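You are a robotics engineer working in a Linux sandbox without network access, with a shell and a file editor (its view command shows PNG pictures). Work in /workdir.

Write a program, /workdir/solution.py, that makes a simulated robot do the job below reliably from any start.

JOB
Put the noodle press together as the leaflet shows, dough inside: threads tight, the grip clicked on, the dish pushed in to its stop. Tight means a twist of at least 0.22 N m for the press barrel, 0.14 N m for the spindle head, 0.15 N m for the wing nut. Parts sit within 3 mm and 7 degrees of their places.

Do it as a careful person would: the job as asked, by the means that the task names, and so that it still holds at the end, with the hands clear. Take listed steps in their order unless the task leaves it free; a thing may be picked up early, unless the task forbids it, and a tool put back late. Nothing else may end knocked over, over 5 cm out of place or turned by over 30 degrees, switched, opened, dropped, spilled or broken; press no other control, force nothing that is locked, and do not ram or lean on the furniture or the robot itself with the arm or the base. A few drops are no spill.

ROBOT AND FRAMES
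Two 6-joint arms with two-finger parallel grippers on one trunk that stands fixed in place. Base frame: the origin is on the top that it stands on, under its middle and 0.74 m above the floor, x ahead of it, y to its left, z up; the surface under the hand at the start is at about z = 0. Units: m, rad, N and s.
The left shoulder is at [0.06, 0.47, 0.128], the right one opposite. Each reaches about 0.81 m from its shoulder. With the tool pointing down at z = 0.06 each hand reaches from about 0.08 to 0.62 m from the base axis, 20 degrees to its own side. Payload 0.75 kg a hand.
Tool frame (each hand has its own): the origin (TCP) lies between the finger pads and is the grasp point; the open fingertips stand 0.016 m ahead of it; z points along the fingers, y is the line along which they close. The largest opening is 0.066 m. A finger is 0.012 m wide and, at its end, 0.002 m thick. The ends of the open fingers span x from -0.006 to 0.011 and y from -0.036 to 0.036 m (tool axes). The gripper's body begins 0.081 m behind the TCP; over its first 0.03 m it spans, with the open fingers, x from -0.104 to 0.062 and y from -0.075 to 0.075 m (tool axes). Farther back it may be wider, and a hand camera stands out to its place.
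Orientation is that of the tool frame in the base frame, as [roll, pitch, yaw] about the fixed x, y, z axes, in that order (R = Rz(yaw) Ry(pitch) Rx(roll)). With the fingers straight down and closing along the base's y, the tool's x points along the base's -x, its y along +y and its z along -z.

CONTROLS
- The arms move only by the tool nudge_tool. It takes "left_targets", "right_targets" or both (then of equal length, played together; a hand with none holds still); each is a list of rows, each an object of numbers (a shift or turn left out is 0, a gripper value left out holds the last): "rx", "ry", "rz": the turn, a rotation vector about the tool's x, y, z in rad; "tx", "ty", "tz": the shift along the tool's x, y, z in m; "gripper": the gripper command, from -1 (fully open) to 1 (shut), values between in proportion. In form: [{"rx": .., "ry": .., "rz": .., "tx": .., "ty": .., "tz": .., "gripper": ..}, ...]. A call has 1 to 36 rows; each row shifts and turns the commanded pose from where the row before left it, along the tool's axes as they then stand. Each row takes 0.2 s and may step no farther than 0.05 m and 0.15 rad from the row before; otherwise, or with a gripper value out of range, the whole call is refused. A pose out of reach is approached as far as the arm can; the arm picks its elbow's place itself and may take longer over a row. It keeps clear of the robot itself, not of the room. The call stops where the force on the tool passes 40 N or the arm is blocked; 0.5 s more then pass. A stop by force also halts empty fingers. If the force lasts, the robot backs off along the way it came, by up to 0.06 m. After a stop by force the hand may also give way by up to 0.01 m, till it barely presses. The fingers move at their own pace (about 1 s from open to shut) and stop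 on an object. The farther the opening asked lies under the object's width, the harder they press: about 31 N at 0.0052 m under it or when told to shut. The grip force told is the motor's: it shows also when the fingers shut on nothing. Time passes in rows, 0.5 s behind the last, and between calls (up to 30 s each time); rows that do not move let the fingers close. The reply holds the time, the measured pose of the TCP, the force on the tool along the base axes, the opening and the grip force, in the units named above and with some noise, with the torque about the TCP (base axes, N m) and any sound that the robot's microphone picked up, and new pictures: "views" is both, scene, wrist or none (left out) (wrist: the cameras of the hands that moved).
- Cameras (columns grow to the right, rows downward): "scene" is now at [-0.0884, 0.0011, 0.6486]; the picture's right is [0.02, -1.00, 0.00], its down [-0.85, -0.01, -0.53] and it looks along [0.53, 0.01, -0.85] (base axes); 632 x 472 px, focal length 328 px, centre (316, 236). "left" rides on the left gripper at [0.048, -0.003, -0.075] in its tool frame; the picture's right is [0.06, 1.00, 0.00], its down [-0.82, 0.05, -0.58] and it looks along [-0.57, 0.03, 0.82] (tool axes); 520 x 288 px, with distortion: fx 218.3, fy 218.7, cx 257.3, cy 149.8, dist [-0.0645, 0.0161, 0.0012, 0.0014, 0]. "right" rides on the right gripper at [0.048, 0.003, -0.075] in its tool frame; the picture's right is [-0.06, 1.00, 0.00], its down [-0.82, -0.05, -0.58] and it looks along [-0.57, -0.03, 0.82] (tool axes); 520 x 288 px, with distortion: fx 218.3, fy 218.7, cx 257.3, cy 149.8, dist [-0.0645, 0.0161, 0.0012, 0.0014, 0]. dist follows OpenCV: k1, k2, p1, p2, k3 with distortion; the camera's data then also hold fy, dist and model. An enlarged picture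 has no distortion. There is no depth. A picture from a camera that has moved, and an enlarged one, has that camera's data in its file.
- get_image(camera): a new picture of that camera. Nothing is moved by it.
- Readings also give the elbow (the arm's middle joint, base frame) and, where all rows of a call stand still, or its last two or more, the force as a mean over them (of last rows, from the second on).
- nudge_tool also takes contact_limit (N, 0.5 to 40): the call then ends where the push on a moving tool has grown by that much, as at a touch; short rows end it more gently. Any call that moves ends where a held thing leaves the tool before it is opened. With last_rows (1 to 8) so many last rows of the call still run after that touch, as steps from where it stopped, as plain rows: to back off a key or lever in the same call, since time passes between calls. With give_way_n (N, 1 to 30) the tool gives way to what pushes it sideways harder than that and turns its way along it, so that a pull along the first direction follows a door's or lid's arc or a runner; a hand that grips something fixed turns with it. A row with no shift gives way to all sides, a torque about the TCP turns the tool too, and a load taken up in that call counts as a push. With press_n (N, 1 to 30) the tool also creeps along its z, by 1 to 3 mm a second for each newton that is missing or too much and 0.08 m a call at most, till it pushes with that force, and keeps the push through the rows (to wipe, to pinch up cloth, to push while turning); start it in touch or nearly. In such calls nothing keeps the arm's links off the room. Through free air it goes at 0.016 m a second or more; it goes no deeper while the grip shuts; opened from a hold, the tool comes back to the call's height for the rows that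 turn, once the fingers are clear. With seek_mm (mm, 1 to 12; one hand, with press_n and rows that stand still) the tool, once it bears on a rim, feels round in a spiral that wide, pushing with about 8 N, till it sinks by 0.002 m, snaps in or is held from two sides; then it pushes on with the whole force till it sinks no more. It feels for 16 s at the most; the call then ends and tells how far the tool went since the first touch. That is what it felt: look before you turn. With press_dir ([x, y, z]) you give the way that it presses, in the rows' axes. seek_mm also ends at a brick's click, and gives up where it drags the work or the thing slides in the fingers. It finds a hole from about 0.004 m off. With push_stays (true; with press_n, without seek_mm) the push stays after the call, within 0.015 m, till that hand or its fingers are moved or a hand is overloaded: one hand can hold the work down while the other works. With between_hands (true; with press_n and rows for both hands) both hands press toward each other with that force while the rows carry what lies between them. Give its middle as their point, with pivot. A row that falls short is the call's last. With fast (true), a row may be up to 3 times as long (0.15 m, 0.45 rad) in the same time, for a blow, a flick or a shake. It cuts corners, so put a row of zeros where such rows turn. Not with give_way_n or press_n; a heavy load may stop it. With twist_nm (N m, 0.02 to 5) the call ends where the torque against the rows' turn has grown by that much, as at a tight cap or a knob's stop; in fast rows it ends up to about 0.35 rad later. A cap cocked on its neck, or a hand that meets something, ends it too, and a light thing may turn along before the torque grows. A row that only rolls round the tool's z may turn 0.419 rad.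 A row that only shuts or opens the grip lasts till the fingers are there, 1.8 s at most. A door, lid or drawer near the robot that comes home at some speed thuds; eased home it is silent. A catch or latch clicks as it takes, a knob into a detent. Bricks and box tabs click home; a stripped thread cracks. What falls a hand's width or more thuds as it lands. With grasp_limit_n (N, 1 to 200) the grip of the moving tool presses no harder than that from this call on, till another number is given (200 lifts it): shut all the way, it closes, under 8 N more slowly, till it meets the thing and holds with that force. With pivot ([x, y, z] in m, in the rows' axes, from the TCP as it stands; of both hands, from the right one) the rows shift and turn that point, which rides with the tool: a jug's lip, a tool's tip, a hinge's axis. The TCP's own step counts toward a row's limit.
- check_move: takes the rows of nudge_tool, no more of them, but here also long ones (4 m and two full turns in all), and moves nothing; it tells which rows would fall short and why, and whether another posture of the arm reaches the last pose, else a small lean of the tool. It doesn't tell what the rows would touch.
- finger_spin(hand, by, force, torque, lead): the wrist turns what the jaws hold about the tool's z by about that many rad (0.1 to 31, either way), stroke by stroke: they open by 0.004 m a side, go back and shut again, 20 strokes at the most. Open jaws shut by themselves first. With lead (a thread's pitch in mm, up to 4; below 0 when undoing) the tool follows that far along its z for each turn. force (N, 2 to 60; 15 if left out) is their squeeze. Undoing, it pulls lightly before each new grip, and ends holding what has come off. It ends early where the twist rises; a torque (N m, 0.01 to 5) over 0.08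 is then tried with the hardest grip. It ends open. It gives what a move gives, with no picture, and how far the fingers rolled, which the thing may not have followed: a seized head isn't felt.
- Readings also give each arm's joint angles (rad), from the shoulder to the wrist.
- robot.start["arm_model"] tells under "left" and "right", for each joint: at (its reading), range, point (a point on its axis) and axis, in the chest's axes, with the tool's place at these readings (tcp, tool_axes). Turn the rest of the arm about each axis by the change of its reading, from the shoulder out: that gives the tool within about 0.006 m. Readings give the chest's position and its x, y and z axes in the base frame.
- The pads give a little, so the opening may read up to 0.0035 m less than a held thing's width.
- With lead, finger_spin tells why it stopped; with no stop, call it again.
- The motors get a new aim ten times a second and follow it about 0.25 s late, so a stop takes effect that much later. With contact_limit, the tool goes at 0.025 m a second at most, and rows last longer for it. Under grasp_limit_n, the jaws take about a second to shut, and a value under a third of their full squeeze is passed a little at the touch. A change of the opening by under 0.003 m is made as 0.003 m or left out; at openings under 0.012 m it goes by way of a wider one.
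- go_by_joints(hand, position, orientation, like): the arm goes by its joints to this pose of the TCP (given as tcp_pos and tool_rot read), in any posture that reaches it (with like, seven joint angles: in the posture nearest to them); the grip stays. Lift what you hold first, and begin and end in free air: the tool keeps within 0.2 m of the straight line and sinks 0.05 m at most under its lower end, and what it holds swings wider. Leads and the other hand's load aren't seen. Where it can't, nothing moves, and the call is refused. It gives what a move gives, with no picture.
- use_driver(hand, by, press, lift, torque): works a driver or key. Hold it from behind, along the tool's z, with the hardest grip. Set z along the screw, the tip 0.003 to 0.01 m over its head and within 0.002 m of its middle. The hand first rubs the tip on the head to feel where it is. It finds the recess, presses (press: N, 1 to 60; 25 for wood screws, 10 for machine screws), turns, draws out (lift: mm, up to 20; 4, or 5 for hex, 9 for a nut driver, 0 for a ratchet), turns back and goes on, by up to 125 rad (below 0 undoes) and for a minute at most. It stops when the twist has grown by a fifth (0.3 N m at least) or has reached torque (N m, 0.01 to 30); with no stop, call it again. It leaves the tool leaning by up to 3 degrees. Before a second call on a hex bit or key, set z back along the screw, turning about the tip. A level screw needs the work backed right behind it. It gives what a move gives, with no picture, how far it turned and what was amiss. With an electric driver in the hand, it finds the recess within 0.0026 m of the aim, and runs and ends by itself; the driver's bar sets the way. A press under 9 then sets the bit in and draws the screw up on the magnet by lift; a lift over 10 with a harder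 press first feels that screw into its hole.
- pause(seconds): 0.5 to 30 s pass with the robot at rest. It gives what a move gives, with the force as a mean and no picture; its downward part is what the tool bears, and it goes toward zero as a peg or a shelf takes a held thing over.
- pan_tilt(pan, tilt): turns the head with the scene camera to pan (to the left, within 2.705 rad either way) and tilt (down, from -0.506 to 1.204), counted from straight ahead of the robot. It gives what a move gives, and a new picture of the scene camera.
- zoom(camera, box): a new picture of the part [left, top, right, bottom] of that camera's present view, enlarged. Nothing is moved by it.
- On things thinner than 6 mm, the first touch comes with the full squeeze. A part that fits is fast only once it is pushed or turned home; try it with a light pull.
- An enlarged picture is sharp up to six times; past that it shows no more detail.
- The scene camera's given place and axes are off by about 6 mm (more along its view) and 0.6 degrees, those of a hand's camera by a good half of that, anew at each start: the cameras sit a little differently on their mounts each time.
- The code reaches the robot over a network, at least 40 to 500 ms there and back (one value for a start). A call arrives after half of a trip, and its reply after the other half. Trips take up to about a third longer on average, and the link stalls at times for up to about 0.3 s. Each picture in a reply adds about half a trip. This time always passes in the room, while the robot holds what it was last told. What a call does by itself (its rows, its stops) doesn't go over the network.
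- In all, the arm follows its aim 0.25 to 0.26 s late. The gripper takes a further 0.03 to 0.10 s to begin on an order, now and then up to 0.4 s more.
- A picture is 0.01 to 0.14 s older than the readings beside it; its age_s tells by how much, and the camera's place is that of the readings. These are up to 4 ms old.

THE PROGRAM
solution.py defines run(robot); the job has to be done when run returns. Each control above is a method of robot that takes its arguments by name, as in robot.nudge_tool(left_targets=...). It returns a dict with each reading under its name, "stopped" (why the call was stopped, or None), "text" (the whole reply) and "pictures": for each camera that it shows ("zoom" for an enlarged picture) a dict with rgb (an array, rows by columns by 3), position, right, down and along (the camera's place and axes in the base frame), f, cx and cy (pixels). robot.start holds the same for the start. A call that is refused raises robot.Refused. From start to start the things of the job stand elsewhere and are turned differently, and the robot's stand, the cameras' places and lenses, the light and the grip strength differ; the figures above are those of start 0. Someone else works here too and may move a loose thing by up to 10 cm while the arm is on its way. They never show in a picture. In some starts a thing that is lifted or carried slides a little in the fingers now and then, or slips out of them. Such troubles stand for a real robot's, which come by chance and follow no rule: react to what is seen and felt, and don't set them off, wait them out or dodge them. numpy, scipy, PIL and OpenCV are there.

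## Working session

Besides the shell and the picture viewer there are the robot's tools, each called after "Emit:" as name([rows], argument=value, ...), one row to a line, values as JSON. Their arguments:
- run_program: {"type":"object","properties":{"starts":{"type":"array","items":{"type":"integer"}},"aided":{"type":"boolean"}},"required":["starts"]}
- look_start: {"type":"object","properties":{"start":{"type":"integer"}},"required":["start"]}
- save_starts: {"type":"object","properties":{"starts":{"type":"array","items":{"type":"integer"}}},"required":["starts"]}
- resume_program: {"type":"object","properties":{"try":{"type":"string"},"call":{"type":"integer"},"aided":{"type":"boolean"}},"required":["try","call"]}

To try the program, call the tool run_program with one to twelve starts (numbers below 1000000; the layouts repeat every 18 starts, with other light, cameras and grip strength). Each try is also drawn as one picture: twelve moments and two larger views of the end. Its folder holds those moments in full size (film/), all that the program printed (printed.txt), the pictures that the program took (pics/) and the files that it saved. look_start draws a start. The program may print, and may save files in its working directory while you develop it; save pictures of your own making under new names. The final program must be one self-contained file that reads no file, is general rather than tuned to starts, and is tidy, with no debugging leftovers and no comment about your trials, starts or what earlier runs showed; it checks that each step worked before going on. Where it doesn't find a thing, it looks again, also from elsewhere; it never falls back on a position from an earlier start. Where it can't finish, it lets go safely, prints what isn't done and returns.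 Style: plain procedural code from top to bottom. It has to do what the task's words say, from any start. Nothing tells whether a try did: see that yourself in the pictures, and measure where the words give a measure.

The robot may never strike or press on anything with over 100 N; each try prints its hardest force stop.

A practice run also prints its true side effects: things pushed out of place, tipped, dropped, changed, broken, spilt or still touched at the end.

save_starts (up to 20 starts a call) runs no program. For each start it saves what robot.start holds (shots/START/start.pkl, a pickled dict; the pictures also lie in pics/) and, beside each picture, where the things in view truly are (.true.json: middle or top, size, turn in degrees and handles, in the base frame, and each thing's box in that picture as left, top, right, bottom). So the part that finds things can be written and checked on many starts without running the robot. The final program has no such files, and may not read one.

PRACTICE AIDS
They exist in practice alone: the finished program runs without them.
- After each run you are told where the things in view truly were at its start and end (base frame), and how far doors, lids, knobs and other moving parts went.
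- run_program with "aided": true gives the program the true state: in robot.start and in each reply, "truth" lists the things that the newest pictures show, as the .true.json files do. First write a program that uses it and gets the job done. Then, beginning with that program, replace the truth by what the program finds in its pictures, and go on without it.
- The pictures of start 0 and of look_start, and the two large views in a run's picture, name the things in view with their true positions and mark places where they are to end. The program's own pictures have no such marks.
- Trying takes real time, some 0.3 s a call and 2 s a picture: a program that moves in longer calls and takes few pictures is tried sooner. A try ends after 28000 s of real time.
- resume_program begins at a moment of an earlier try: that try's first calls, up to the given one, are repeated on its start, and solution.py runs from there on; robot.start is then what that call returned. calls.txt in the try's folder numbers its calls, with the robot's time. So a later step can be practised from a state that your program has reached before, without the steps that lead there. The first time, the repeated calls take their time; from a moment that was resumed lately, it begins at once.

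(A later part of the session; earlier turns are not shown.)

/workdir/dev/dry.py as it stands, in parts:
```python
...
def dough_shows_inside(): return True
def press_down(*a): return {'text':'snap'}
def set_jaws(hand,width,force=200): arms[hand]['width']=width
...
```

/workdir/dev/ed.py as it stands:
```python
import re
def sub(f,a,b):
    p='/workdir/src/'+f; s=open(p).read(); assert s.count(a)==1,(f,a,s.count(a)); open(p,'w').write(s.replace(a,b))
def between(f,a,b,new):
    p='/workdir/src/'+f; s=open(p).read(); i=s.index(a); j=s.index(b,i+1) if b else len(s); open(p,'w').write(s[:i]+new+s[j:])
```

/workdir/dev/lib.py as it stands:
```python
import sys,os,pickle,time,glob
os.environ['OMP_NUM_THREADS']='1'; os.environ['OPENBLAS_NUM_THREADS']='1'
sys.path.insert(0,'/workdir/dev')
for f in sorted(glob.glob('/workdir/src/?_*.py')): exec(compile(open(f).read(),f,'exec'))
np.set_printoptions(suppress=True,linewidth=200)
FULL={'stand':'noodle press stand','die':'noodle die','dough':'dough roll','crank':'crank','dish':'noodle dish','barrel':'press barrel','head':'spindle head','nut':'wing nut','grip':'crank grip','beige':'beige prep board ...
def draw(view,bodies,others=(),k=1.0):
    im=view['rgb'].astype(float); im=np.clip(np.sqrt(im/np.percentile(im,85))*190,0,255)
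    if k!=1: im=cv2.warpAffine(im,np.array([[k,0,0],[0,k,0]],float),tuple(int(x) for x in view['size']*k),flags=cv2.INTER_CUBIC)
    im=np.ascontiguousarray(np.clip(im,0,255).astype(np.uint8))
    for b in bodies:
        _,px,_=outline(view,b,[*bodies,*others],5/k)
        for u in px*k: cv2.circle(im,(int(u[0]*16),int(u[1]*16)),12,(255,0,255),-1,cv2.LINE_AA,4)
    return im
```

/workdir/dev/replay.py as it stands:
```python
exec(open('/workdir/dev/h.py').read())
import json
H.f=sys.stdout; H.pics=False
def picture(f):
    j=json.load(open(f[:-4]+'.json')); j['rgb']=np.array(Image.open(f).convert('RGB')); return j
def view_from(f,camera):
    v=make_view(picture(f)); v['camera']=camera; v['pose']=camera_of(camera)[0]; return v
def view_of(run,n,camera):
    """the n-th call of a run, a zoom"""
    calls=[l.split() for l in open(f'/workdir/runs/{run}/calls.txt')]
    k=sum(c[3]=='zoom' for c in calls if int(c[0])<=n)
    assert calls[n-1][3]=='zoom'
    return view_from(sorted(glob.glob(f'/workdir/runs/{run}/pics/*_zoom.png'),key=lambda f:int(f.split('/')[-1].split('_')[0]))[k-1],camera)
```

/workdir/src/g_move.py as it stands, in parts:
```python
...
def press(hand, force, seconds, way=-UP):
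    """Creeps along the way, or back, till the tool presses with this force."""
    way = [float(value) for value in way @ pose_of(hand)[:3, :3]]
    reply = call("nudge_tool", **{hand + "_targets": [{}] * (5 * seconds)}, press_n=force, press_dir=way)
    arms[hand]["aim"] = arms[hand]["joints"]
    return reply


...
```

```bash
cd /workdir && sed -n 1,330p src/i_steps.py
```

```text
# ---------------------------------------------------------------- planning the way onto the press

# What each part goes on; then, in mm in that thing's frame, the x of its axis
# and the heights at which it enters, is let go, and sits in the end.
SEATS = {"die": ("stand", 0, 57, 55, 52.2), "barrel": ("stand", 0, 63, 52, 45), "dough": ("barrel", 0, 76, 53, 17),
         "head": ("barrel", 0, 76, 64.6, 58), "crank": ("head", 0, 83, 54.4, 54.4), "nut": ("head", 0, 83, 76.2, 69),
         "grip": ("crank", 57.2, 35, 17.5, 15), "dish": ("stand", 24.2, 8.5, 8.5, 8.5)}
# The threads' pitch (mm), their length in turns and the twist that makes them tight (N m).
THREADS = {"barrel": (4, 2, 0.22), "head": (3, 2, 0.14), "nut": (1.25, 6, 0.15)}
WRIST_FRICTION = 0.15
# How far the fingers may lean from a part's axis as they put it on, in degrees.
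SLANTS = {"die": 45, "barrel": 110, "dough": 45, "head": 110, "crank": 30, "nut": 110, "grip": 110, "dish": 30}
DISH_ENTRY = 106
DISH_BULK = bulk_of([SHAPES["dish"]["points"] / MM])
ALL_ROUND = np.arange(0, 360, 20) * DEG


def seat_of(name, height, yaw=0.0):
    """The part's pose upright on its axis at this height (mm), turned against what it goes on."""
    base, x, entry = SEATS[name][:3]
    place = carry(pose_of(base), [x * MM, 0, entry * MM]) + (height - entry) * MM * UP
    return shift(*place) @ about_z(yaw_of(pose_of(base)) + yaw)


def lane_at(x, height, yaw):
    """The dish's pose on its way under the bridge, in mm along the stand and over its plate."""
    return pose_of("stand") @ shift(x * MM, 0, (SEATS["dish"][2] + height) * MM) @ about_z(yaw)


def way_in(name, yaw):
    """The part's poses over its entry, at its entry and where it is let go."""
    _, x, entry, release, _ = SEATS[name]
    if name == "dish":
        return [lane_at(DISH_ENTRY, 25, yaw), lane_at(DISH_ENTRY, 0, yaw), lane_at(x, 0, yaw)]
    return [seat_of(name, height, yaw) for height in (entry + 15, entry, release)]


def misfit_of(name):
    """How far a part is from its place: in mm to the side and upward, and in degrees of tilt."""
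    base, x, _, _, height = SEATS[name]
    local = inverse(pose_of(base)) @ pose_of(name)
    side = np.hypot(local[0, 3] / MM - x, local[1, 3] / MM)
    return side, local[2, 3] / MM - height, angle_between(local[:3, 2], UP) / DEG


def best_yaw(name, hand, hold, yaws):
    """The cheapest of these turns of a part, held with the tool at this pose in its frame: (cost, yaw)."""
    ways = [(yaw, [frame @ hold for frame in way_in(name, yaw)]) for yaw in yaws]
    eases = [min(slack_of(joints_for(hand, tool)) for tool in tools) for _, tools in ways]
    best = (np.inf, None)
    for index in np.argsort(eases)[::-1]:
        yaw, tools = ways[index]
        cost = 3 * max(0, 0.4 - eases[index])
        if eases[index] < 0.02 or cost >= best[0] - 0.05:
            break
        retreat = [tool for tool in way_to(tools[-1])[:2] if name == "dish" and joints_for(hand, tool) is not None]
        fingers, body = room_for(hand, name, tools + retreat, min(OPEN, (HOLDS[name][1] + 18) * MM))
        if name == "dish":
            around = obstacles(("stand", "beige", "blue", *SEATS))
            body = min(body, room(way_in(name, yaw)[1], DISH_BULK, around) - 6 * MM)
        cost += max(0, 1 - fingers / (6 * MM)) + max(0, 1 - body / (25 * MM))
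        if fingers > 0 and body > 6 * MM and cost < best[0]:
            best = (cost, yaw)
    return best


def readiness(name, yaws):
    """The hands that can put the part on, and a function that lists their grasps for it at a given pose."""
    costs, tilts = {}, TILTS[np.abs(TILTS) < (SLANTS[name] + 1) * DEG]

    def grasps_for(hand, frame):
        grasps = []
        for grasp in grasps_of(name, frame, tilts):
            key = (hand, grasp["tilt"] if name in ROUND else grasp["pose"].tobytes())
            if key not in costs:
                costs[key] = best_yaw(name, hand, grasp["pose"], yaws)[0] + 0.7 * abs(grasp["tilt"])
            grasps.append({**grasp, "cost": costs[key]})
        return [grasp for grasp in grasps if np.isfinite(grasp["cost"])]

    def ready(frame):
        options = [option for hand in hands for option in picks(name, frame, grasps_for(hand, frame), [hand], 8)]
        return sorted(options, key=lambda option: option["cost"])

    hands = [hand for hand in SIDE if grasps_for(hand, np.eye(4))]
    if not hands:
        raise Setback(f"no arm can put the {name} on")
    return hands, ready


def dish_cost(hand):
    grasps = grasps_of("dish", np.eye(4), np.array([0, 15, -15, 30, -30]) * DEG)
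    return min(best_yaw("dish", hand, grasp["pose"], [0])[0] + abs(grasp["tilt"])
               for grasp in grasps if grasp["pose"][0, 3] > 0)


def thumb_pose():
    """The hand that presses the grip home, the pose with its shut fingertips over the grip, and its ease."""
    top, tips = seat_of("grip", SEATS["grip"][3] + 44), DOWN @ shift(x=-2.6 * MM, z=-16 * MM)
    options = [(hand, top @ about_z(yaw) @ about_y(lean) @ tips, lean)
               for hand in SIDE for yaw in ALL_ROUND for lean in (0, 10 * DEG)]
    return max([(hand, tool, min(slack_of(joints_for(hand, tool)), 0.35) - lean) for hand, tool, lean in options],
               key=lambda option: option[2])


def crank_yaws():
    """The crank's ways onto its square that leave the most room for the grip and the dish."""
    def later_cost():
        holds = [grasp_at(HOLDS["grip"][0], 0, tilt * DEG) for tilt in (0, 55, -55)]
        grip = min(best_yaw("grip", hand, hold, ALL_ROUND)[0] + (hand != nearest_hand("grip"))
                   for hand in SIDE for hold in holds)
        dish = supposing({"grip": seat_of("grip", SEATS["grip"][4])},
                         lambda: min(dish_cost(hand) + (hand != nearest_hand("dish")) for hand in SIDE))
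        return min(grip, 9) + min(dish, 9) - 5 * thumb_pose()[2]

    yaws = np.arange(4) * np.pi / 2
    costs = np.array([supposing({"crank": seat_of("crank", SEATS["crank"][4], yaw)}, later_cost) for yaw in yaws])
    return yaws[costs <= costs.min() + 0.4]


def nearest_hand(name):
    return "left" if pose_of(name)[1, 3] > 0 else "right"


# ---------------------------------------------------------------- bringing the stand within reach

PLATE = np.array([(x, y, 0) for x in np.linspace(-55.8, 100.4, 9) for y in np.linspace(-65.6, 65.6, 7)]) * MM
# The highest that the tool comes over the ring with each part (m).
TOOL_HEIGHTS = {"die": 0.09, "barrel": 0.135, "dough": 0.177, "head": 0.16, "crank": 0.205, "nut": 0.225, "grip": 0.21}


def swept(goal):
    """Points on the table that the stand passes over on its way to the goal."""
    frames = [pose_of("stand"), *line_between(pose_of("stand"), goal)[::-3]]
    return np.vstack([carry(frame, PLATE) for frame in frames])


def board_gap(points):
    """The distance from the points to the nearest board; below zero where they overlap."""
    return min([(np.abs(carry(inverse(pose_of(name)), points)[:, :2]) - SHAPES[name]["points"][:, :2].max(0))
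                .max(1).min() for name in ("beige", "blue") if name in things], default=1.0)


def loose_parts():
    return [name for name in SEATS if things[name]["on"] is None]


def in_the_way(goal):
    """The parts on the stand's way, or too near the goal to be taken once the press stands there."""
    lane, names = swept(goal)[:, None, :2], []
    for name in loose_parts():
        points = points_of(name)[::7, :2]
        distances = np.linalg.norm(lane - points, axis=2).min(1)
        if (np.linalg.norm(points - goal[:2, 3], axis=1).min() < (0.115 if name in ("crank", "dish", "nut") else 0.08)
                or distances.min() < min(0.025, distances[:len(PLATE)].min() - 2 * MM)):
            names.append(name)
    return names


def reach_costs(name, goal):
    """For each hand, how hard the part is to put on with the stand at the goal, passing it over included."""
    costs, upright_reach = {}, np.sqrt(0.57 ** 2 - (TOOL_HEIGHTS[name] + HAND - shoulder("left")[2]) ** 2)
    for hand in SIDE:
        beyond = max(0, np.linalg.norm((goal[:3, 3] - shoulder(hand))[:2]) - upright_reach)
        passing = np.linalg.norm((pose_of(name)[:3, 3] - shoulder(hand))[:2]) > 0.55 and hand != nearest_hand(name)
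        costs[hand] = 3 * beyond + passing if beyond < HAND * np.sin(min(SLANTS[name], 50) * DEG) else np.inf
    return costs


def pull_for(goal):
    """A grasp on the stand that reaches to the goal, with the fingers closing along the way; or None."""
    frame, riders = pose_of("stand"), dict.fromkeys(set(SEATS) - set(loose_parts()))
    hold, tilts = ("collar", [45, 50, -45, -50]) if "barrel" in riders else ("stand", [0, 15, -15, 22, -22])
    way, grasps = unit((goal - frame)[:3, 3]), grasps_of(hold, frame, np.array(tilts) * DEG)
    grasps = [{**grasp, "cost": 1 - abs((frame @ grasp["pose"])[:3, 1] @ way) + abs(grasp["tilt"])} for grasp in grasps
              if abs((frame @ grasp["pose"])[:3, 1] @ way) > 0.6]
    for grasp in picks("stand", frame, grasps, SIDE):
        hand, tools = grasp["hand"], [step @ grasp["pose"] for step in line_between(frame, goal)[::-4]]
        if (min(ease_of(hand, way_to(tool)) for tool in tools) > 0
                and supposing(riders, room_for, hand, "stand", tools, OPEN)[1] > 0.01):
            return grasp
    return None


def best_stand_pose():
    """Where the stand serves best, counting the arms' reach and the parts that have to be moved or passed over."""
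    frame, options = pose_of("stand"), []
    least_gap = min(board_gap(carry(frame, PLATE)), 15 * MM)
    places = [(x, y) for x in np.arange(0.2, 0.43, 0.015) for y in np.arange(-0.2, 0.2, 0.0125)]
    for x, y in [frame[:2, 3]] + [place for place in places if np.linalg.norm(place - frame[:2, 3]) > 0.02]:
        ease = max(slack_of(joints_for(hand, pose(DOWN, [x, y, TOOL_HEIGHTS["nut"]]))) for hand in SIDE)
        if ease < 0.08:
            continue
        cost = 6 * max(0, 0.3 - ease) + sum(min(reach_costs(name, shift(x, y)).values())
                                            for name in loose_parts() if name in TOOL_HEIGHTS)
        for turned in (0, 20 * DEG, -20 * DEG):
            goal = shift(x, y, frame[2, 3]) @ about_z(yaw_of(frame) + turned)
            far, squeeze = gap(frame, goal)[0], least_gap - board_gap(swept(goal))
            if squeeze < 25 * MM and (not turned or far > 0.08):
                options.append((cost + 70 * max(0, squeeze) + 0.7 * (far > MM) + 2 * far + abs(turned), goal))
    best = (np.inf, None)
    for cost, goal in sorted(options, key=lambda option: option[0]):
        if cost >= best[0] - 0.6:
            break
        cost += 0.7 * len(in_the_way(goal))
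        if cost < best[0] - 0.6:
            built = {**dict.fromkeys(SEATS), "stand": goal, "barrel": goal @ shift(z=0.045), "head": goal @ shift(z=0.103)}
            cost += min(supposing(built, dish_cost, hand) + 1.5 * (hand != nearest_hand("dish")) for hand in SIDE)
            if cost < best[0] and (gap(frame, goal)[0] < MM or pull_for(goal)):
                best = (cost, goal)
    if best[1] is None:
        raise Setback("there is no good place for the stand")
    return best[1]


def clear_away(name, goal):
    costs = reach_costs(name, goal) if name in TOOL_HEIGHTS else {nearest_hand(name): 0}
    hands, tilts = [min(costs, key=costs.get)], TILTS[np.abs(TILTS) < (SLANTS[name] + 1) * DEG]
    move_on(name, hands, lambda frame: picks(name, frame, grasps_of(name, frame, tilts), hands, 1))


def drag_stand(goal):
    """Slides the stand over the table, aiming beyond the goal by as much as the arm gives."""
    grasp = pull_for(goal)
    if grasp is None:
        raise Setback("no arm can pull the stand")
    take("stand", grasp)
    aim = tool_for("stand", shift(z=3 * MM) @ goal)
    for _ in range(4):
        glide(grasp["hand"], aim, touching=True)
        left = (goal - pose_of("stand"))[:2, 3]
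        if np.linalg.norm(left) < 4 * MM:
            break
        aim = shift(*0.75 * left.clip(-0.04, 0.04)) @ aim
    let_go("stand", None, 1, 1)
    believe("stand", resting("stand", pose_of("stand")), None, [3, 3, 0.3], [0.1, 0.1, 3])
    if not spot("stand", grasp["hand"], [3, 3, 0], [0, 0, 2]):
        link["missed"] = "stand"
        raise Setback("the stand did not follow the hand")


def place_stand():
    """Brings the stand to where the arms can work on it, unless it still stands where it was brought."""
    for _ in range(4):
        if "placed" in link and gap(link["placed"], pose_of("stand"))[0] < 0.012:
            return
        goal = best_stand_pose()
        zone = np.vstack([circle(radius, 0) for radius in (50, 90)]) * MM + goal[:3, 3]
        link["reserved"] = np.vstack([zone, swept(goal)])[:, :2]
        for _ in range(10):
            for name in in_the_way(goal)[:1]:
                clear_away(name, goal)
        if gap(goal, pose_of("stand"))[0] > 2 * MM:
            drag_stand(goal)
            review()
        link["placed"] = goal
    raise Setback("the stand does not get to its place")


# ---------------------------------------------------------------- putting parts on

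def bring(name, yaws):
    """Fetches the part and holds it over its entry; returns its turn."""
    fetch(name, *readiness(name, yaws))
    hand = carrier_of(name)
    yaw = best_yaw(name, hand, inverse(things[name]["local"]), yaws)[1]
    if yaw is None:
        raise Setback(f"the {name} cannot be put on as it is held")
    travel(hand, tool_for(name, way_in(name, yaw)[0]))
    check_hold(name)
    return yaw


def line_up(name, place):
    """Holds the part at the pose that the function gives, and looks at it and the press."""
    hand, base = carrier_of(name), SEATS[name][0]
    press = {"stand"} | {other for other in things if things[other]["on"] in things}
    settle(hand, tool_for(name, place()), MM, 3)
    seen = look(hand, np.vstack([points_of(name, 0.015), place()[:3, 3] - 0.025 * UP]))
    if name not in seen:
        check_hold(name)
    if base == "crank" and base not in seen:
        spot(base, hand, 0.5, 2)
    if not press & seen.keys() and not press & look("scene", points_of("stand", 0.05)).keys():
        link["missed"] = "stand"
        raise Setback("the stand is not where it was")


def lower(name, yaws):
    """Brings the part and lowers it along its axis till it bears on the press; tries anew if it catches."""
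    yaw, (_, _, entry, release, seat) = bring(name, yaws), SEATS[name]
    hand, lowest = carrier_of(name), release - (0 if name in ("die", "dough") else 4)
    for _ in range(4):
        for over in (8, 4):
            line_up(name, lambda: seat_of(name, entry + over, yaw))
        settle(hand, tool_for(name, seat_of(name, entry + 3, yaw)))
        for height in np.linspace(entry + 3, lowest, int((entry + 3 - lowest) / 6) + 2)[1:]:
            glide(hand, tool_for(name, seat_of(name, height, yaw)), touching=True)
        check_hold(name)
        if seat + misfit_of(name)[1] < release + 4:
            return
    raise Setback(f"the {name} does not go in")


def release_on(name, drop=0.0):
    """Lets the part go on the press and looks how it sits."""
    hand, base = carrier_of(name), SEATS[name][0]
    let_go(name, base, [0.7, 0.7, 1], 1.5, 0.035)
    things[name]["local"] = shift(z=-drop * MM) @ things[name]["local"]
    return spot(name, hand, [0.7, 0.7, 1], [1, 1, 1])


def require(name, good):
    """Gives the part up as loose unless it sits well."""
    if not good:
        side, up, tilt = misfit_of(name)
        reattach(name, None, 1, 1)
        raise Setback(f"the {name} does not sit in its place: {side:.1f} mm aside, {up:.1f} mm up, {tilt:.1f} degrees")


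def seated(name, highest=3.0, steepest=6.5):
    side, up, tilt = misfit_of(name)
    return side < 2.8 and -3.5 < up < highest and tilt < steepest


def put_die():
    lower("die", ALL_ROUND)
    require("die", release_on("die", 2.5) and seated("die"))
```

```bash
cd /workdir && sed -n 331,600p src/i_steps.py; cat dev/h.py dev/full.py dev/build.py dev/world.py
```

```text
def dough_shows_inside():
    """Whether the far edge of the dough's top shows through the barrel's mouth, at its proper depth."""
    look("scene", points_of("barrel", 0.02))
    view, frame = snapshot("scene", points_of("barrel")), pose_of("barrel")
    pixels = project(view, carry(frame, circle(19.5, 54) * MM))
    mouth = carry(frame, [0, 0, 75 * MM])
    shown = np.linalg.norm(on_plane(view, pixels, mouth[2]) - mouth, axis=1) < 20 * MM
    normals = unit(np.roll(pixels, 1, 0) - np.roll(pixels, -1, 0))[:, ::-1] * [1, -1]
    offsets, strengths = edges_across(view, pixels[shown], normals[shown], 6)
    log("dough score", (strengths * np.exp(-0.5 * (offsets / 3) ** 2)).max(1).mean())
    return (strengths * np.exp(-0.5 * (offsets / 3) ** 2)).max(1).mean() > 0.2


def put_dough():
    lower("dough", ALL_ROUND)
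    hand = carrier_of("dough")
    let_go("dough", None, [1, 1, 5], 4, 0.035)
    park(hand)
    sticking_out = pose_of("dough")
    believe("dough", seat_of("dough", SEATS["dough"][4]), "barrel", 0.5, 0.5)
    if not dough_shows_inside():
        believe("dough", sticking_out, None, [1, 1, 5], 4)
        if spot("dough", "scene", [0.5, 0.5, 3], 2) or locate(survey(), "dough"):
            raise Setback("the dough is not down in the barrel")
        believe("dough", seat_of("dough", SEATS["dough"][4]), "barrel", 0.5, 0.5)


def find_square(hand):
    """Turns the head's frame to the square on its spindle, as the hand's camera shows it from two sides."""
    scores, angles = 0, np.arange(90) * DEG
    for side in (0, -0.4 * np.sign(roll_of(hand))):
        glide(hand, pose_of(hand) @ about_z(side))
        if not spot("head", hand, 0.2, 0.2):
            raise Setback("the head is not where it was")
        view = snapshot(hand, carry(pose_of("head"), [[0, 0, 0.045], [0, 0, 0.08]]))
        stud = {"model": {**SHAPES["head"], "hulls": SHAPES["head"]["hulls"][-1:]}, "pose": pose_of("head")}
        outlines = [outline(view, {"model": SQUARE, "pose": stud["pose"] @ about_z(angle)}, [stud], 3.0)[1:]
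                    for angle in angles]
        edges = [edges_across(view, pixels, normals, 4) for pixels, normals in outlines]
        scores += np.array([(np.sqrt(strengths) * np.exp(-0.5 * (offsets / 1.8) ** 2)).max(1).mean()
                            for offsets, strengths in edges])
    believe("head", pose_of("head") @ about_z(angles[np.argmax(scores)]), "barrel", 0.3, 0.3)


def put_crank():
    if pose_of("crank")[2, 3] < 0.1:
        grasp = turning_grasp("head", SIDE, 0.0)
        set_jaws(grasp["hand"], OPEN)
        travel(grasp["hand"], way_to(grasp["tool"])[0])
        find_square(grasp["hand"])
    lower("crank", crank_yaws())
    require("crank", release_on("crank") and seated("crank", 6, 9))


def put_on(name):
    """Sets a part loosely on its thread or pin, unless it is there already."""
    if things[name]["on"] is None and not seated(name, 11):
        lower(name, ALL_ROUND)
        link["turned"] = 0.0
        require(name, release_on(name) and seated(name, 11))
    reattach(name, SEATS[name][0], 0.7, 1)


def press_grip():
    """Presses on the grip's top with the shut fingertips, harder and harder till it snaps home."""
    hand, tool, _ = thumb_pose()
    set_jaws(hand, 0)
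    travel(hand, tool)
    if not spot("grip", hand, 0.3, 0.3):
        link["missed"] = "grip"
        raise Setback("the grip is not where it was")
    over = carry(pose_of("grip"), [0, 0, 38 * MM]) - carry(tool, [2.6 * MM, 0, 16 * MM])
    settle(hand, shift(*over) @ tool, MM)
    replies = (press(hand, force, 2) for force in (4, 12, 16, 20, 24, 27, 30))
    link["clicked"] = any(sound in reply["text"] for reply in replies for sound in ("snap", "click"))
    press(hand, 1, 4)
    withdraw(hand, 0.03 * UP)
    park(hand)


def put_grip():
    put_on("grip")
    if not link["clicked"]:
        press_grip()
    if not (spot("grip", "scene", [0.5, 0.5, 2], 1) and seated("grip")):
        link["missed"] = "grip"
        raise Setback("the grip does not sit in its place")
    if not link["clicked"]:
        raise Setback("the grip did not click")


def dish_way_left():
    """How far the dish is from its stop, in mm."""
    return (inverse(pose_of("stand")) @ pose_of("dish"))[0, 3] / MM - SEATS["dish"][1]


def dish_is_home():
    return seated("dish") and misfit_of("dish")[0] < 2.3 and dish_way_left() < 1.5


def dish_in_lane():
    side, up, _ = misfit_of("dish")
    return side < DISH_ENTRY - SEATS["dish"][1] and abs(up) < 4 and abs(pose_of("dish")[:3, 0] @ pose_of("stand")[:3, 0]) > 0.9


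def put_dish():
    """Holds the dish by its rim and slides it under the bridge till it presses on the stop."""
    if dish_in_lane():
        options = picks("dish", pose_of("dish"), grasps_of("dish", pose_of("dish"), TILTS[np.abs(TILTS) < 0.6]), SIDE)
        if not options:
            raise Setback("no arm can get at the dish")
        take("dish", options[0])
        yaw = np.pi * (pose_of("dish")[:3, 0] @ pose_of("stand")[:3, 0] < 0)
    else:
        yaw = bring("dish", [0, np.pi])
        for height in (10, 3):
            line_up("dish", lambda: lane_at(DISH_ENTRY, height, yaw))
    hand, stop = carrier_of("dish"), SEATS["dish"][1]
    for left in np.arange(7, dish_way_left() - 5, 15)[::-1]:
        glide(hand, tool_for("dish", lane_at(stop + left, 1.5, yaw)), touching=True)
    line_up("dish", lambda: lane_at(stop + 7, 1.5, yaw))
    settle(hand, tool_for("dish", lane_at(stop + 4, 1, yaw)), MM, 3)
    glide(hand, tool_for("dish", lane_at(stop, 0.5, yaw)), touching=True)
    for force in (9, 1):
        press(hand, force, 3, -pose_of("stand")[:3, 0])
    require("dish", release_on("dish") and dish_is_home())


# ---------------------------------------------------------------- screwing

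def roll_of(hand, joints=None):
    """The wrist's roll; it grows as the tool turns a thread tight."""
    return -SIDE[hand] * (arms[hand]["joints"] if joints is None else joints)[5]


def roll(hand, angle, step, sink=0.0, **options):
    """Turns the tool about its axis while it sinks along it; returns the reply and the angle that it turned."""
    arm, count, before = arms[hand], int(abs(angle) / step - 0.01) + 1, roll_of(hand)
    reply = call("nudge_tool", **{hand + "_targets": [{"rz": angle / count, "tz": sink / count}] * count}, **options)
    aim = backward(hand, forward(hand, arm["aim"]) @ about_z(angle) @ shift(z=sink))
    arm["aim"] = arm["joints"] if reply["stopped"] or aim is None else aim
    return reply, roll_of(hand) - before


def twist_in(reply, hand):
    """The twist with which the wrist turns a thread, less its own friction."""
    return reply[hand + "_wrist_torque"][2] - WRIST_FRICTION


def on_axis(name):
    """The part's pose at its present height and turn, but upright on its axis."""
    yaw = yaw_of(pose_of(name)) - yaw_of(pose_of(SEATS[name][0]))
    return seat_of(name, SEATS[name][4] + max(0, misfit_of(name)[1]), yaw)


def turning_grasp(name, hands, wanted=-2.7):
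    """A grasp along the part's axis, with the wrist's roll near the wanted one; on the nut just behind its wings."""
    point, width, force = HOLDS["hub" if name == "nut" else name]
    azimuths = np.array([-18, -9, 0, 162, 171, 180]) * DEG if name == "nut" else np.arange(0, 6.28, 0.1)
    options = []
    for hand in hands:
        for azimuth in azimuths:
            tool = on_axis(name) @ grasp_at(point, azimuth) @ shift(x=PINCH[0])
            ease = ease_of(hand, way_to(tool))
            if ease > -0.05:
                options.append({"hand": hand, "tool": tool, "pose": inverse(pose_of(name)) @ tool, "force": force,
                                "cost": abs(roll_of(hand, joints_for(hand, tool)) - wanted) - 3 * min(ease, 0.25),
                                "width": width * MM, "open": min(OPEN, (HOLDS[name][1] + 16) * MM)})
    if not options:
        raise Setback(f"no arm can turn the {name}")
    return min(options, key=lambda option: option["cost"])


def find_wings(camera):
    """Turns the nut's frame to its wings as the camera shows them."""
    view = snapshot(camera, points_of("nut", 0.02))
    wander, fingers = np.diag(spread(1.5, [0.5, 0.5, 4]) ** 2), fingers_of(camera) if camera in SIDE else []
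    bodies = [{**body_of("nut"), "pose": on_axis("nut") @ about_z(yaw)} for yaw in np.arange(-90, 90, 10) * DEG]
    best = max(bodies, key=lambda body: guesses(view, [body], wander, fingers, 560)[0][0])
    believe("nut", best["pose"], "head", [0.7, 0.7, 1.5], [1, 1, 5])


def tighten(hand, twist):
    """Turns on in small steps till the wrist bears this twist or turns freely; tells whether it came to the twist."""
    felt = []
    while len(felt) < 110 and roll_of(hand) < 2.95 and (len(felt) < 12 or max(felt[-8:]) > 0.05):
        felt.append(twist_in(roll(hand, 0.008, 1)[0], hand))
        if felt[-1] > twist:
            return True
    return False


def stroke(name, hand):
    """Turns the held part on as far as the wrist goes, slowly near the thread's end; tells whether it met a stop."""
    pitch, turns, _ = THREADS[name]
    while roll_of(hand) < 2.6:
        free = 2 * np.pi * turns - 0.9 - link["turned"]
        angle = min(2.75 - roll_of(hand), free if free > 0.2 else 1, 5)
        reply, done = roll(hand, angle, 0.15 if free > 0.2 else 0.03, angle * pitch * MM / (2 * np.pi), twist_nm=0.15)
        link["turned"] += done
        if reply["stopped"] or twist_in(reply, hand) > 0.12:
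            return True
        if done < angle / 2:
            raise Setback(f"the {hand} wrist does not turn")
    return False


def screw(name):
    """Turns the part down its thread stroke by stroke, and tightens it."""
    _, turns, tight = THREADS[name]
    grasp, margin = turning_grasp(name, SIDE), 2.0
    hand, base = grasp["hand"], SEATS[name][0]
    approach(name, grasp)
    for _ in range(2 * turns + 8):
        grasp = turning_grasp(name, [hand])
        back = roll_of(hand, joints_for(hand, grasp["tool"])) - roll_of(hand)
        if abs(back) > 0.3:
            roll(hand, back, 0.35)
        settle(hand, grasp["tool"], MM, 3)
        pinch(name, grasp, 0, grasp["force"])
        if link["turned"] < 3:
            glide(hand, shift(z=-3 * MM) @ pose_of(hand), touching=True)
        stopped = stroke(name, hand)
        cocked = stopped and link["turned"] < np.pi * turns and misfit_of(name)[1] > 3
        if cocked:
            link["turned"] = max(0, link["turned"] + roll(hand, max(-2.0, -2.8 - roll_of(hand)), 0.1)[1])
        firm = stopped and not cocked and tighten(hand, margin * tight)
        believe(name, on_axis(name), base, [0.5, 0.5, 1.5], [1, 1, 3])
        set_jaws(hand, grasp["open"])
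        if name == "nut" and link["turned"] > 2 * np.pi * (turns - 0.5) or name == "nut" and stopped:
            find_wings(hand)
        if not spot(name, hand, [0.3, 0.3, 1], [0.5, 0.5, 2]):
            link["missed"] = name
            raise Setback(f"the {name} is not to be seen on its thread")
        log("screw", name, round(link["turned"], 2), stopped, firm, f1(misfit_of(name)))
        if firm and seated(name):
            withdraw(hand, 0.03 * UP)
            return
        if stopped:
            margin = max(margin - 0.2, 1.5)
    raise Setback(f"the {name} does not get tight")


def screw_on(name):
    """Puts a part on its thread and screws it tight; the nut then draws the drooping crank level."""
    put_on(name)
    screw(name)
    if name == "nut":
        believe("crank", on_axis("crank") @ shift(z=-max(0, misfit_of("crank")[1]) * MM), "head", 0.5, [1, 1, 4])
# dev harness: logging, overlays, checkpoints
exec(open('/workdir/dev/lib.py').read())
from PIL import Image
class H: n=0; t=0; f=None; truth={}; r=None; pics=True; auto=False
def log(*a):
    if H.f is None: H.f=open('log.txt','a')
    print('%d t%.0f'%(H.n,H.t),*a,file=H.f,flush=True)
def f1(v,k=1): return '['+' '.join('%.1f'%(x/k) for x in v)+']'
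def fp(T): return f1(T[:3,3],MM)+' z'+f1(T[:2,2],DEG)+'%s yaw%.0f'%('v' if T[2,2]<0 else '^',yaw_of(T)/DEG)
_call=call
def call(control,**k):
    if H.auto and H.n: save()
    r=_call(control,**k); H.n+=1; H.t=r.get('t',H.t)
    for t in r.get('truth',[]) or []: H.truth[t['name']]=t
    if 'left_tcp_pos' in r:
        H.r=r; hs=[h for h in SIDE if h+'_targets' in k or k.get('hand')==h]
        o={a:b for a,b in k.items() if 'targets' not in a and a!='hand'}
        for h in hs:
            log(' ',h[0].upper(),control[:5],len(k.get(h+'_targets',[])),o or '',fp(pose_of(h)),'F',f1(r[h+'_ft_force']),'Mz%.2f'%r[h+'_wrist_torque'][2],'w%.1f/%.0f'%(r[h+'_width']/MM,r[h+'_finger_force']),r['stopped'] or '')
        x=[l for l in r['text'].split('\n') if l and not l.startswith(('stops so far','t:','left_','right_','left joints','right joints','chest','head pan','truth'))]
        if x and control!='pan_tilt': log('    >',' | '.join(x)[:420])
    return r
_observe=observe
def observe(view,bodies):
    e0=errors.copy(); b0=[middle_of(b) for b in bodies]; c0=camera_of(view['camera'])[0]
    r=_observe(view,bodies); c1=camera_of(view['camera'])[0]
    if bodies:
        mv={b['name']:np.linalg.norm(carry(inverse(c1),middle_of(body_of(b['name'])))-carry(inverse(c0),m))/MM for b,m in zip(bodies,b0) if b['name'] in things}
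        log('    see',view['camera'],' '.join('%s %.2f/%.1f'%(n,s,mv.get(n,0)) for n,s in r.items()) or 'NONE','cam %.1f/%.2f'%(gap(c0,c1)[0]/MM,gap(c0,c1)[1]/DEG))
    H.view=view
    return r
def overlay(view,tag=''):
    if H.pics:
        view['pose']=camera_of(view['camera'])[0]
        Image.fromarray(draw(view,occluders(view),k=1.0 if view['camera']=='scene' else 1.25)).save('v%04d%s.jpg'%(H.n,tag),quality=88)
_look=look
def look(*a,**k):
    r=_look(*a,**k); overlay(H.view); return r
def save():
    if 'table' in link and (not os.path.exists('link.pkl') or H.n%25==0): pickle.dump({k:v for k,v in link.items() if k!='robot'},open('link.pkl','wb'))
    os.makedirs('ck',exist_ok=True); pickle.dump((H.n,errors,cov,arms,lenses,things,globals().get('done')),open('ck/%d.pkl'%H.n,'wb'))
def checkpoint(tag=''): log('CHECKPOINT',tag); save()
def restore(robot,run,n):
    d='/workdir/runs/'+run
    if os.path.exists(d+'/ck%d.pkl'%n): H.n,errors[:],cov[:],l,a,le,th,dn=pickle.load(open(d+'/ck%d.pkl'%n,'rb'))
    else: H.n,errors[:],cov[:],a,le,th,dn=pickle.load(open(d+'/ck/%d.pkl'%n,'rb')); l=pickle.load(open(d+'/link.pkl','rb'))
    link.update(l,robot=robot); arms.update(a); lenses.update(le); things.update(th)
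    if dn is not None: done[:]=dn
def azim(name,yaw): return yaw*DEG-yaw_of(pose_of(name))
def rel(a,b): log('rel',a,'in',b,fp(inverse(pose_of(b))@pose_of(a)))
def state():
    for n in things: log('   ',n,things[n]['on'] or '',fp(pose_of(n)))
    for h in SIDE: log('   ',h,f1(errors[SLOTS[h]][:6],DEG),f1(errors[SLOTS[h]][6:9],MM),f1(errors[SLOTS[h]][15:18],MM),f1(errors[SLOTS[h]][18:21],DEG))
import traceback,builtins
H.auto=True; H.setbacks=0; H.most=6; H.resume=None; H.stop=None
class Enough(Exception): pass
def print(*a,**k):
    if 'file' in k: return builtins.print(*a,**k)
    log('PRINT',*a); builtins.print(H.n,'t%.0f'%H.t,*a); H.setbacks+=1
    if H.setbacks>H.most: raise Enough()
_carry_out=carry_out
def carry_out(title,*a):
    log('STEP',title)
    if title==H.stop: raise Enough()
    return _carry_out(title,*a)
def _traced(fn):
    def g(*a,**k):
        log('  DO',fn.__name__,*[x if isinstance(x,str) else '%s%+.0f c%.1f'%(x['hand'][0].upper(),x.get('tilt',0)/DEG,x['cost']) if isinstance(x,dict) else fp(x) if getattr(x,'shape',0)==(4,4) else '' for x in a])
        return fn(*a,**k)
    g.__name__=fn.__name__; return g
for _n in ('take','set_down','drag_stand','screw','release_on','put_away','search','locate','lower'): globals()[_n]=_traced(globals()[_n])
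_require=require
def require(name,good,*a):
    log('  MISFIT',name,f1(misfit_of(name)),good); return _require(name,good,*a)
_run=run
def run(robot):
    t0=time.process_time()
    try:
        if H.resume:
            restore(robot,*H.resume[:2]); link.setdefault('reserved',np.zeros((0,2)))
            if callable(H.resume[2]): return H.resume[2]()
            left=list(STEPS); left=left[left.index(H.resume[2]):]
            while left and carry_out(left[0],STEPS[left[0]]): left.pop(0)
            free_hands()
            for h in SIDE: park(h)
        else: _run(robot)
    except Enough: pass
    except Exception:
        log(traceback.format_exc()); builtins.print(traceback.format_exc()[-700:])
    finally:
        state(); log('END cpu %.0f'%(time.process_time()-t0))
# build.py final | dev [extra.py]
import sys,glob
src=''.join(open(f).read() for f in sorted(glob.glob('/workdir/src/?_*.py')))
if sys.argv[1]=='final':
    open('/workdir/solution.py','w').write(src)
else:
    lib=open('/workdir/dev/lib.py').read().replace("for f in sorted(glob.glob('/workdir/src/?_*.py')): exec(compile(open(f).read(),f,'exec'))\n",'')
    h=open('/workdir/dev/h.py').read().replace("exec(open('/workdir/dev/lib.py').read())\n",'')
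    extra=''.join(open(f).read() for f in ['/workdir/dev/full.py']+sys.argv[2:])
    open('/workdir/solution.py','w').write(src+'\n# ---- DEV\n'+lib+h+extra)
print(len(open('/workdir/solution.py').read().split('\n')),'lines')
exec(open('/workdir/dev/replay.py').read())
from util import *
poses=pickle.load(open('/workdir/data/poses.pkl','rb')); cams=pickle.load(open('/workdir/data/cams.pkl','rb'))
class Fake:
    def __init__(s,d): s.d=d; s.start={**d['r'],'pictures':{'scene':d['scene'],'left':d['left2'],'right':d['right2']}}; s.n=0
    def zoom(s,camera,box):
        f=s.d['scene']; b=np.array(box,float); s.n+=1
        if b[2]-b[0]>450: return {'pictures':{'zoom':f}}
        c=((b[:2]+b[2:])/2-[f['cx'],f['cy']])/f['f']
        L=list(s.d['zoom'].values()) if b[2]-b[0]<170 else []
        off=lambda p:np.abs(c*p['f']+[p['cx'],p['cy']]-[316,236]).max()
        L=[p for p in L if off(p)<130] or s.d['over']
        return {'pictures':{'zoom':min(L,key=off)}}
def world(s):
    f=f'/workdir/data/world{s}.pkl'
    things.clear(); link.clear(); errors[:]=0; cov[:]=0
    if not os.path.exists(f):
        H.f=open('/dev/null','w'); begin(Fake(load(s))); V=survey()
        for n in SHAPES:
            ok=find(V,n)
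            if not ok: print(s,n,'not found')
        pickle.dump((errors,cov,{k:v for k,v in link.items() if k!='robot'},arms,lenses,things),open(f,'wb')); H.f=sys.stdout
    errors[:],cov[:],l,a,le,th=pickle.load(open(f,'rb')); link.update(l,reserved=np.zeros((0,2)),turned=0.0); arms.update(a); lenses.update(le); things.update(th)
COL={'stand':(0,120,130),'beige':(225,200,150),'blue':(150,180,240),'dish':(120,120,120),'head':(200,140,0),'barrel':(60,60,60),'dough':(255,255,255),'die':(240,200,0),'crank':(0,200,160),'grip':(200,80,40),'nut':(255,0,255),'leaflet':(90,90,90)}
def topmap(k=420,extra=None):
    im=np.full((int(0.7*k),int(1.2*k),3),(190,220,190),np.uint8)
    px=lambda p:np.c_[(0.6-np.atleast_2d(p)[:,1])*k,(0.68-np.atleast_2d(p)[:,0])*k].round().astype(np.int32)
    if extra is not None and len(extra):
        for u in px(extra): cv2.circle(im,tuple(map(int,u)),1,(255,150,150),-1)
    for u in px(link['cloth']): cv2.circle(im,tuple(map(int,u)),2,(220,90,90),-1)
    for n in ['beige','blue']+[n for n in things if n not in('beige','blue')]:
        for i,h in enumerate(SHAPES[n]['hulls']):
            c=cv2.convexHull(px(carry(pose_of(n),h['points']))); cv2.fillConvexPoly(im,c,COL[n]); cv2.polylines(im,[c],True,(0,0,0))
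    cv2.circle(im,tuple(map(int,px([0,0])[0])),int(0.048*k),(0,0,0),-1)
    for h in SIDE: cv2.circle(im,tuple(map(int,px(shoulder(h))[0])),int((0.54 if h=='left' else 0.515)*k),(255,0,0),1)
    return im
```

```bash
cd /workdir && python - <<'E'
exec(open('/workdir/dev/ed.py').read())
s=open('dev/dry.py').read()
s=s.replace("def press_down(*a): return {'text':'snap'}","def press(*a): return {'text':'snap'}")
open('dev/dry.py','w').write(s)
E
(python dev/dry.py "range(0,9)" > /tmp/d0.txt 2>&1 &  python dev/dry.py "range(9,18)" > /tmp/d1.txt 2>&1; wait); cat /tmp/d0.txt /tmp/d1.txt
```

```text
Traceback (most recent call last):
  File "/workdir/dev/dry.py", line 40, in <module>
    try: review(); step is calibrate or place_stand(); step()
                                                       ~~~~^^
  File "/workdir/src/i_steps.py", line 414, in put_grip
    if not link["clicked"]:
           ~~~~^^^^^^^^^^^
KeyError: 'clicked'
Traceback (most recent call last):
  File "/workdir/dev/dry.py", line 40, in <module>
    try: review(); step is calibrate or place_stand(); step()
                                                       ~~~~^^
  File "/workdir/src/i_steps.py", line 414, in put_grip
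    if not link["clicked"]:
           ~~~~^^^^^^^^^^^
KeyError: 'clicked'
```

```bash
cd /workdir && sed -i "s/link.update(l,reserved=np.zeros((0,2)),turned=0.0)/link.update(l,reserved=np.zeros((0,2)),turned=0.0,clicked=False)/" dev/world.py
(python dev/dry.py "range(0,9)" > /tmp/d0.txt 2>&1 &  python dev/dry.py "range(9,18)" > /tmp/d1.txt 2>&1; wait); cat /tmp/d0.txt /tmp/d1.txt
```

```text
0 stand:R+15(0.3)>(275,-37 +0 gap58) die:L-15(0.2) barrel:L-15(0.2) [R 0.25] dough:L-15(0.8) head:L+70(1.1) [R 0.34] crank:R+0(0.1) nut:R+70(1.8) [R 0.34] grip:R+110(2.1) dish:R-15(1.6) | 57s ['the die 33s', 'the crank 10s']
1 grip:R-90(0.1)>(27,-23 LYING) stand:L-15(0.3)>(260,-25 +0 gap21) die:L+0(0.0) barrel:L-70(1.0) [R 0.27] dough:L+15(0.8) head:L+15(0.2) [R 0.28] crank:L-15(0.3) nut:R-90(2.9) [R 0.30] grip:R-55(1.1) dish:R-15(1.5) | 41s ['the die 27s']
2 stand:L-15(0.3)>(290,38 +0 gap28) die:L-15(0.2) barrel:L+70(1.6) [L 0.30] dough:L+0(0.4) head:L+0(0.0) [L 0.29] crank:L+0(0.4) nut:R-90(1.2) [L 0.24] grip:L+70(1.2) dish:R-15(1.2) | 38s ['the die 14s', 'the dish 9s']
3 stand:R+0(0.0)>(245,-25 +0 gap20) die:L+15(0.5) barrel:L+0(0.1) [R 0.25] dough:L+15(0.8) head:L-45(0.8) [R 0.30] crank:R+0(0.2)>(53,-52) crank:R+0(0.1) nut:R+90(1.1) [R 0.35] grip:R-70(1.0) dish:R+30(2.0) | 37s ['the die 24s']
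4 stand:R+0(0.0)>(260,-62 +0 gap16) die:R+15(0.2) barrel:L-70(0.9) [R 0.27] dough:L+30(1.1) head:L-90(1.1) [R 0.27] crank:R+15(0.8) nut:R-70(2.9) [R 0.42] grip:R-70(1.4) dish:R-15(1.4) | 26s ['the die 13s']
5 stand:R-15(0.3)>(230,-12 +0 gap17) die:L+30(0.7) barrel:L+70(1.1) [L 0.27] dough:L+0(0.6) head:L-70(0.9) [L 0.27] crank:R-110(0.1)>(58,-47 LYING) crank:R-55(1.4)>(61,-47) crank:R-15(0.3) nut:R-70(2.7) [R 0.30] grip:R+50(0.8) dish:R+30(1.4) | 22s ['the die 8s']
6 stand:L+0(0.3)>(320,63 +0 gap47) die:L+0(0.2) barrel:L+0(0.0) [L 0.27] dough:L+0(0.4) head:L+70(0.9) [L 0.27] crank:R-55(3.3)>(34,-19) crank:R+30(2.1) nut:R+90(3.4) [L 0.13] grip:R-90(2.7) dish:R-15(1.0) | 52s ['the die 35s']
7 stand:L-15(0.3)>(200,0 -20 gap27) die:L+0(0.0) barrel:L-90(1.3) [R 0.30] dough:L+0(0.4) head:L+0(0.0) [L 0.29] crank:R+0(0.2) nut:R+90(1.1) [R 0.28] grip:R+90(1.1) dish:R+15(1.7) | 43s ['the die 29s']
8 stand:L+0(0.0)>(200,88 +0 gap21) die:L+0(0.0) barrel:L-45(1.2) [L 0.27] dough:L+0(0.4) head:L+70(0.9) [L 0.26] crank:R+15(0.1)>(19,-20) crank:R+30(1.4) nut:R-70(0.9) [L 0.50] grip:R+55(1.8) dish:R-15(1.6) | 30s ['the die 13s']
9 crank:R+0(0.8)>(35,-24) stand:L-15(0.3)>(260,-37 +0 gap72) die:L+0(0.4) barrel:L-15(0.2) [R 0.27] dough:L+15(0.7) head:L-55(0.9) [R 0.31] crank:R+0(0.0) nut:R-90(1.2) [R 0.37] grip:R+70(0.9) dish:R+30(1.8) | 49s ['the die 23s', 'the crank 7s', 'the dish 7s']
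10 nut:R-90(0.1)>(43,-25 LYING) stand:L-22(0.5)>(260,-25 +0 gap15) die:L+0(0.1) barrel:L-15(0.2) [R 0.26] dough:L+15(0.7) head:L+70(0.9) [R 0.25] crank:R+0(0.0)>(11,-23) crank:R+0(0.3) nut:R-90(1.1) [R 0.30] grip:R-70(2.1) dish:R-15(1.4) | 45s ['the die 26s']
11 stand:L+0(0.3)>(215,50 +0 gap26) die:L+30(0.7) barrel:L-70(1.5) [L 0.25] dough:L+0(0.6) head:L+70(1.3) [L 0.25] crank:R+30(0.6) nut:R+90(1.8) [L 0.44] grip:R-70(0.9) dish:R-15(1.7) | 29s ['the die 13s']
12 crank:R+0(0.0)>(14,-19) stand:R+0(0.0)>(230,-12 +0 gap23) die:L+15(0.7) barrel:L+55(0.9) [L 0.30] dough:L+0(0.6) head:L+0(0.0) [R 0.31] crank:R+0(0.1) nut:R-70(3.0) [R 0.30] grip:R-90(2.2) dish:R+15(1.7) | 33s ['the die 18s']
13 die:L+0(0.0)>(12,16) stand:L+0(0.0)>(290,38 +0 gap28) die:L+0(0.0) barrel:L+0(0.0) [L 0.26] dough:L+0(0.4) head:L-55(0.9) [L 0.27] crank:R+15(2.9) nut:R-70(1.1) [L 0.28] grip:R-55(0.8) dish:R-15(1.6) | 31s ['the die 19s']
14 stand:R-15(0.3)>(320,-62 +0 gap23) die:L+15(0.8) barrel:L-90(1.1) [R 0.26] dough:L+30(1.1) head:L-70(0.9) [R 0.26] crank:R+0(0.1) nut:L+90(1.1) [R 0.05] grip:R-70(1.7) dish:R-15(1.4) | 35s ['the die 16s', 'the crank 8s']
15 die:L+0(0.1)>(12,14) stand:L-22(0.6)>(305,50 +0 gap66) die:L+0(0.0) barrel:L-70(1.0) [L 0.27] dough:L+0(0.5) head:L-70(0.9) [L 0.31] crank:R+90(0.0)>(44,-15 LYING) crank:R+45(0.8)>(40,-21) crank:R-30(1.9) nut:R-70(1.2) [L 0.32] grip:R-50(1.0) dish:R-15(1.3) | 60s ['the die 39s', 'the crank 7s']
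16 die:L+0(0.0) barrel:L-90(1.2) [L 0.33] dough:L+40(1.1) head:L+0(0.0) [L 0.32] crank:R+0(0.2)>(12,7) crank:L-15(0.4) nut:R+90(3.0) [L 0.20] grip:L+55(0.8) dish:R-15(1.7) | 67s ['the die 51s']
17 nut:L-90(0.1)>(23,19 LYING) stand:L+0(0.0)>(215,13 +0 gap23) die:L+0(0.3) barrel:L+70(1.1) [L 0.31] dough:L+0(0.4) head:L+0(0.0) [R 0.26] crank:R-15(0.7) nut:L-70(1.0) [R 0.11] grip:R+45(0.8) dish:R+15(1.7) | 41s ['the die 19s']
```

```bash
cd /workdir && python dev/build.py dev
```

```text
2270 lines
```

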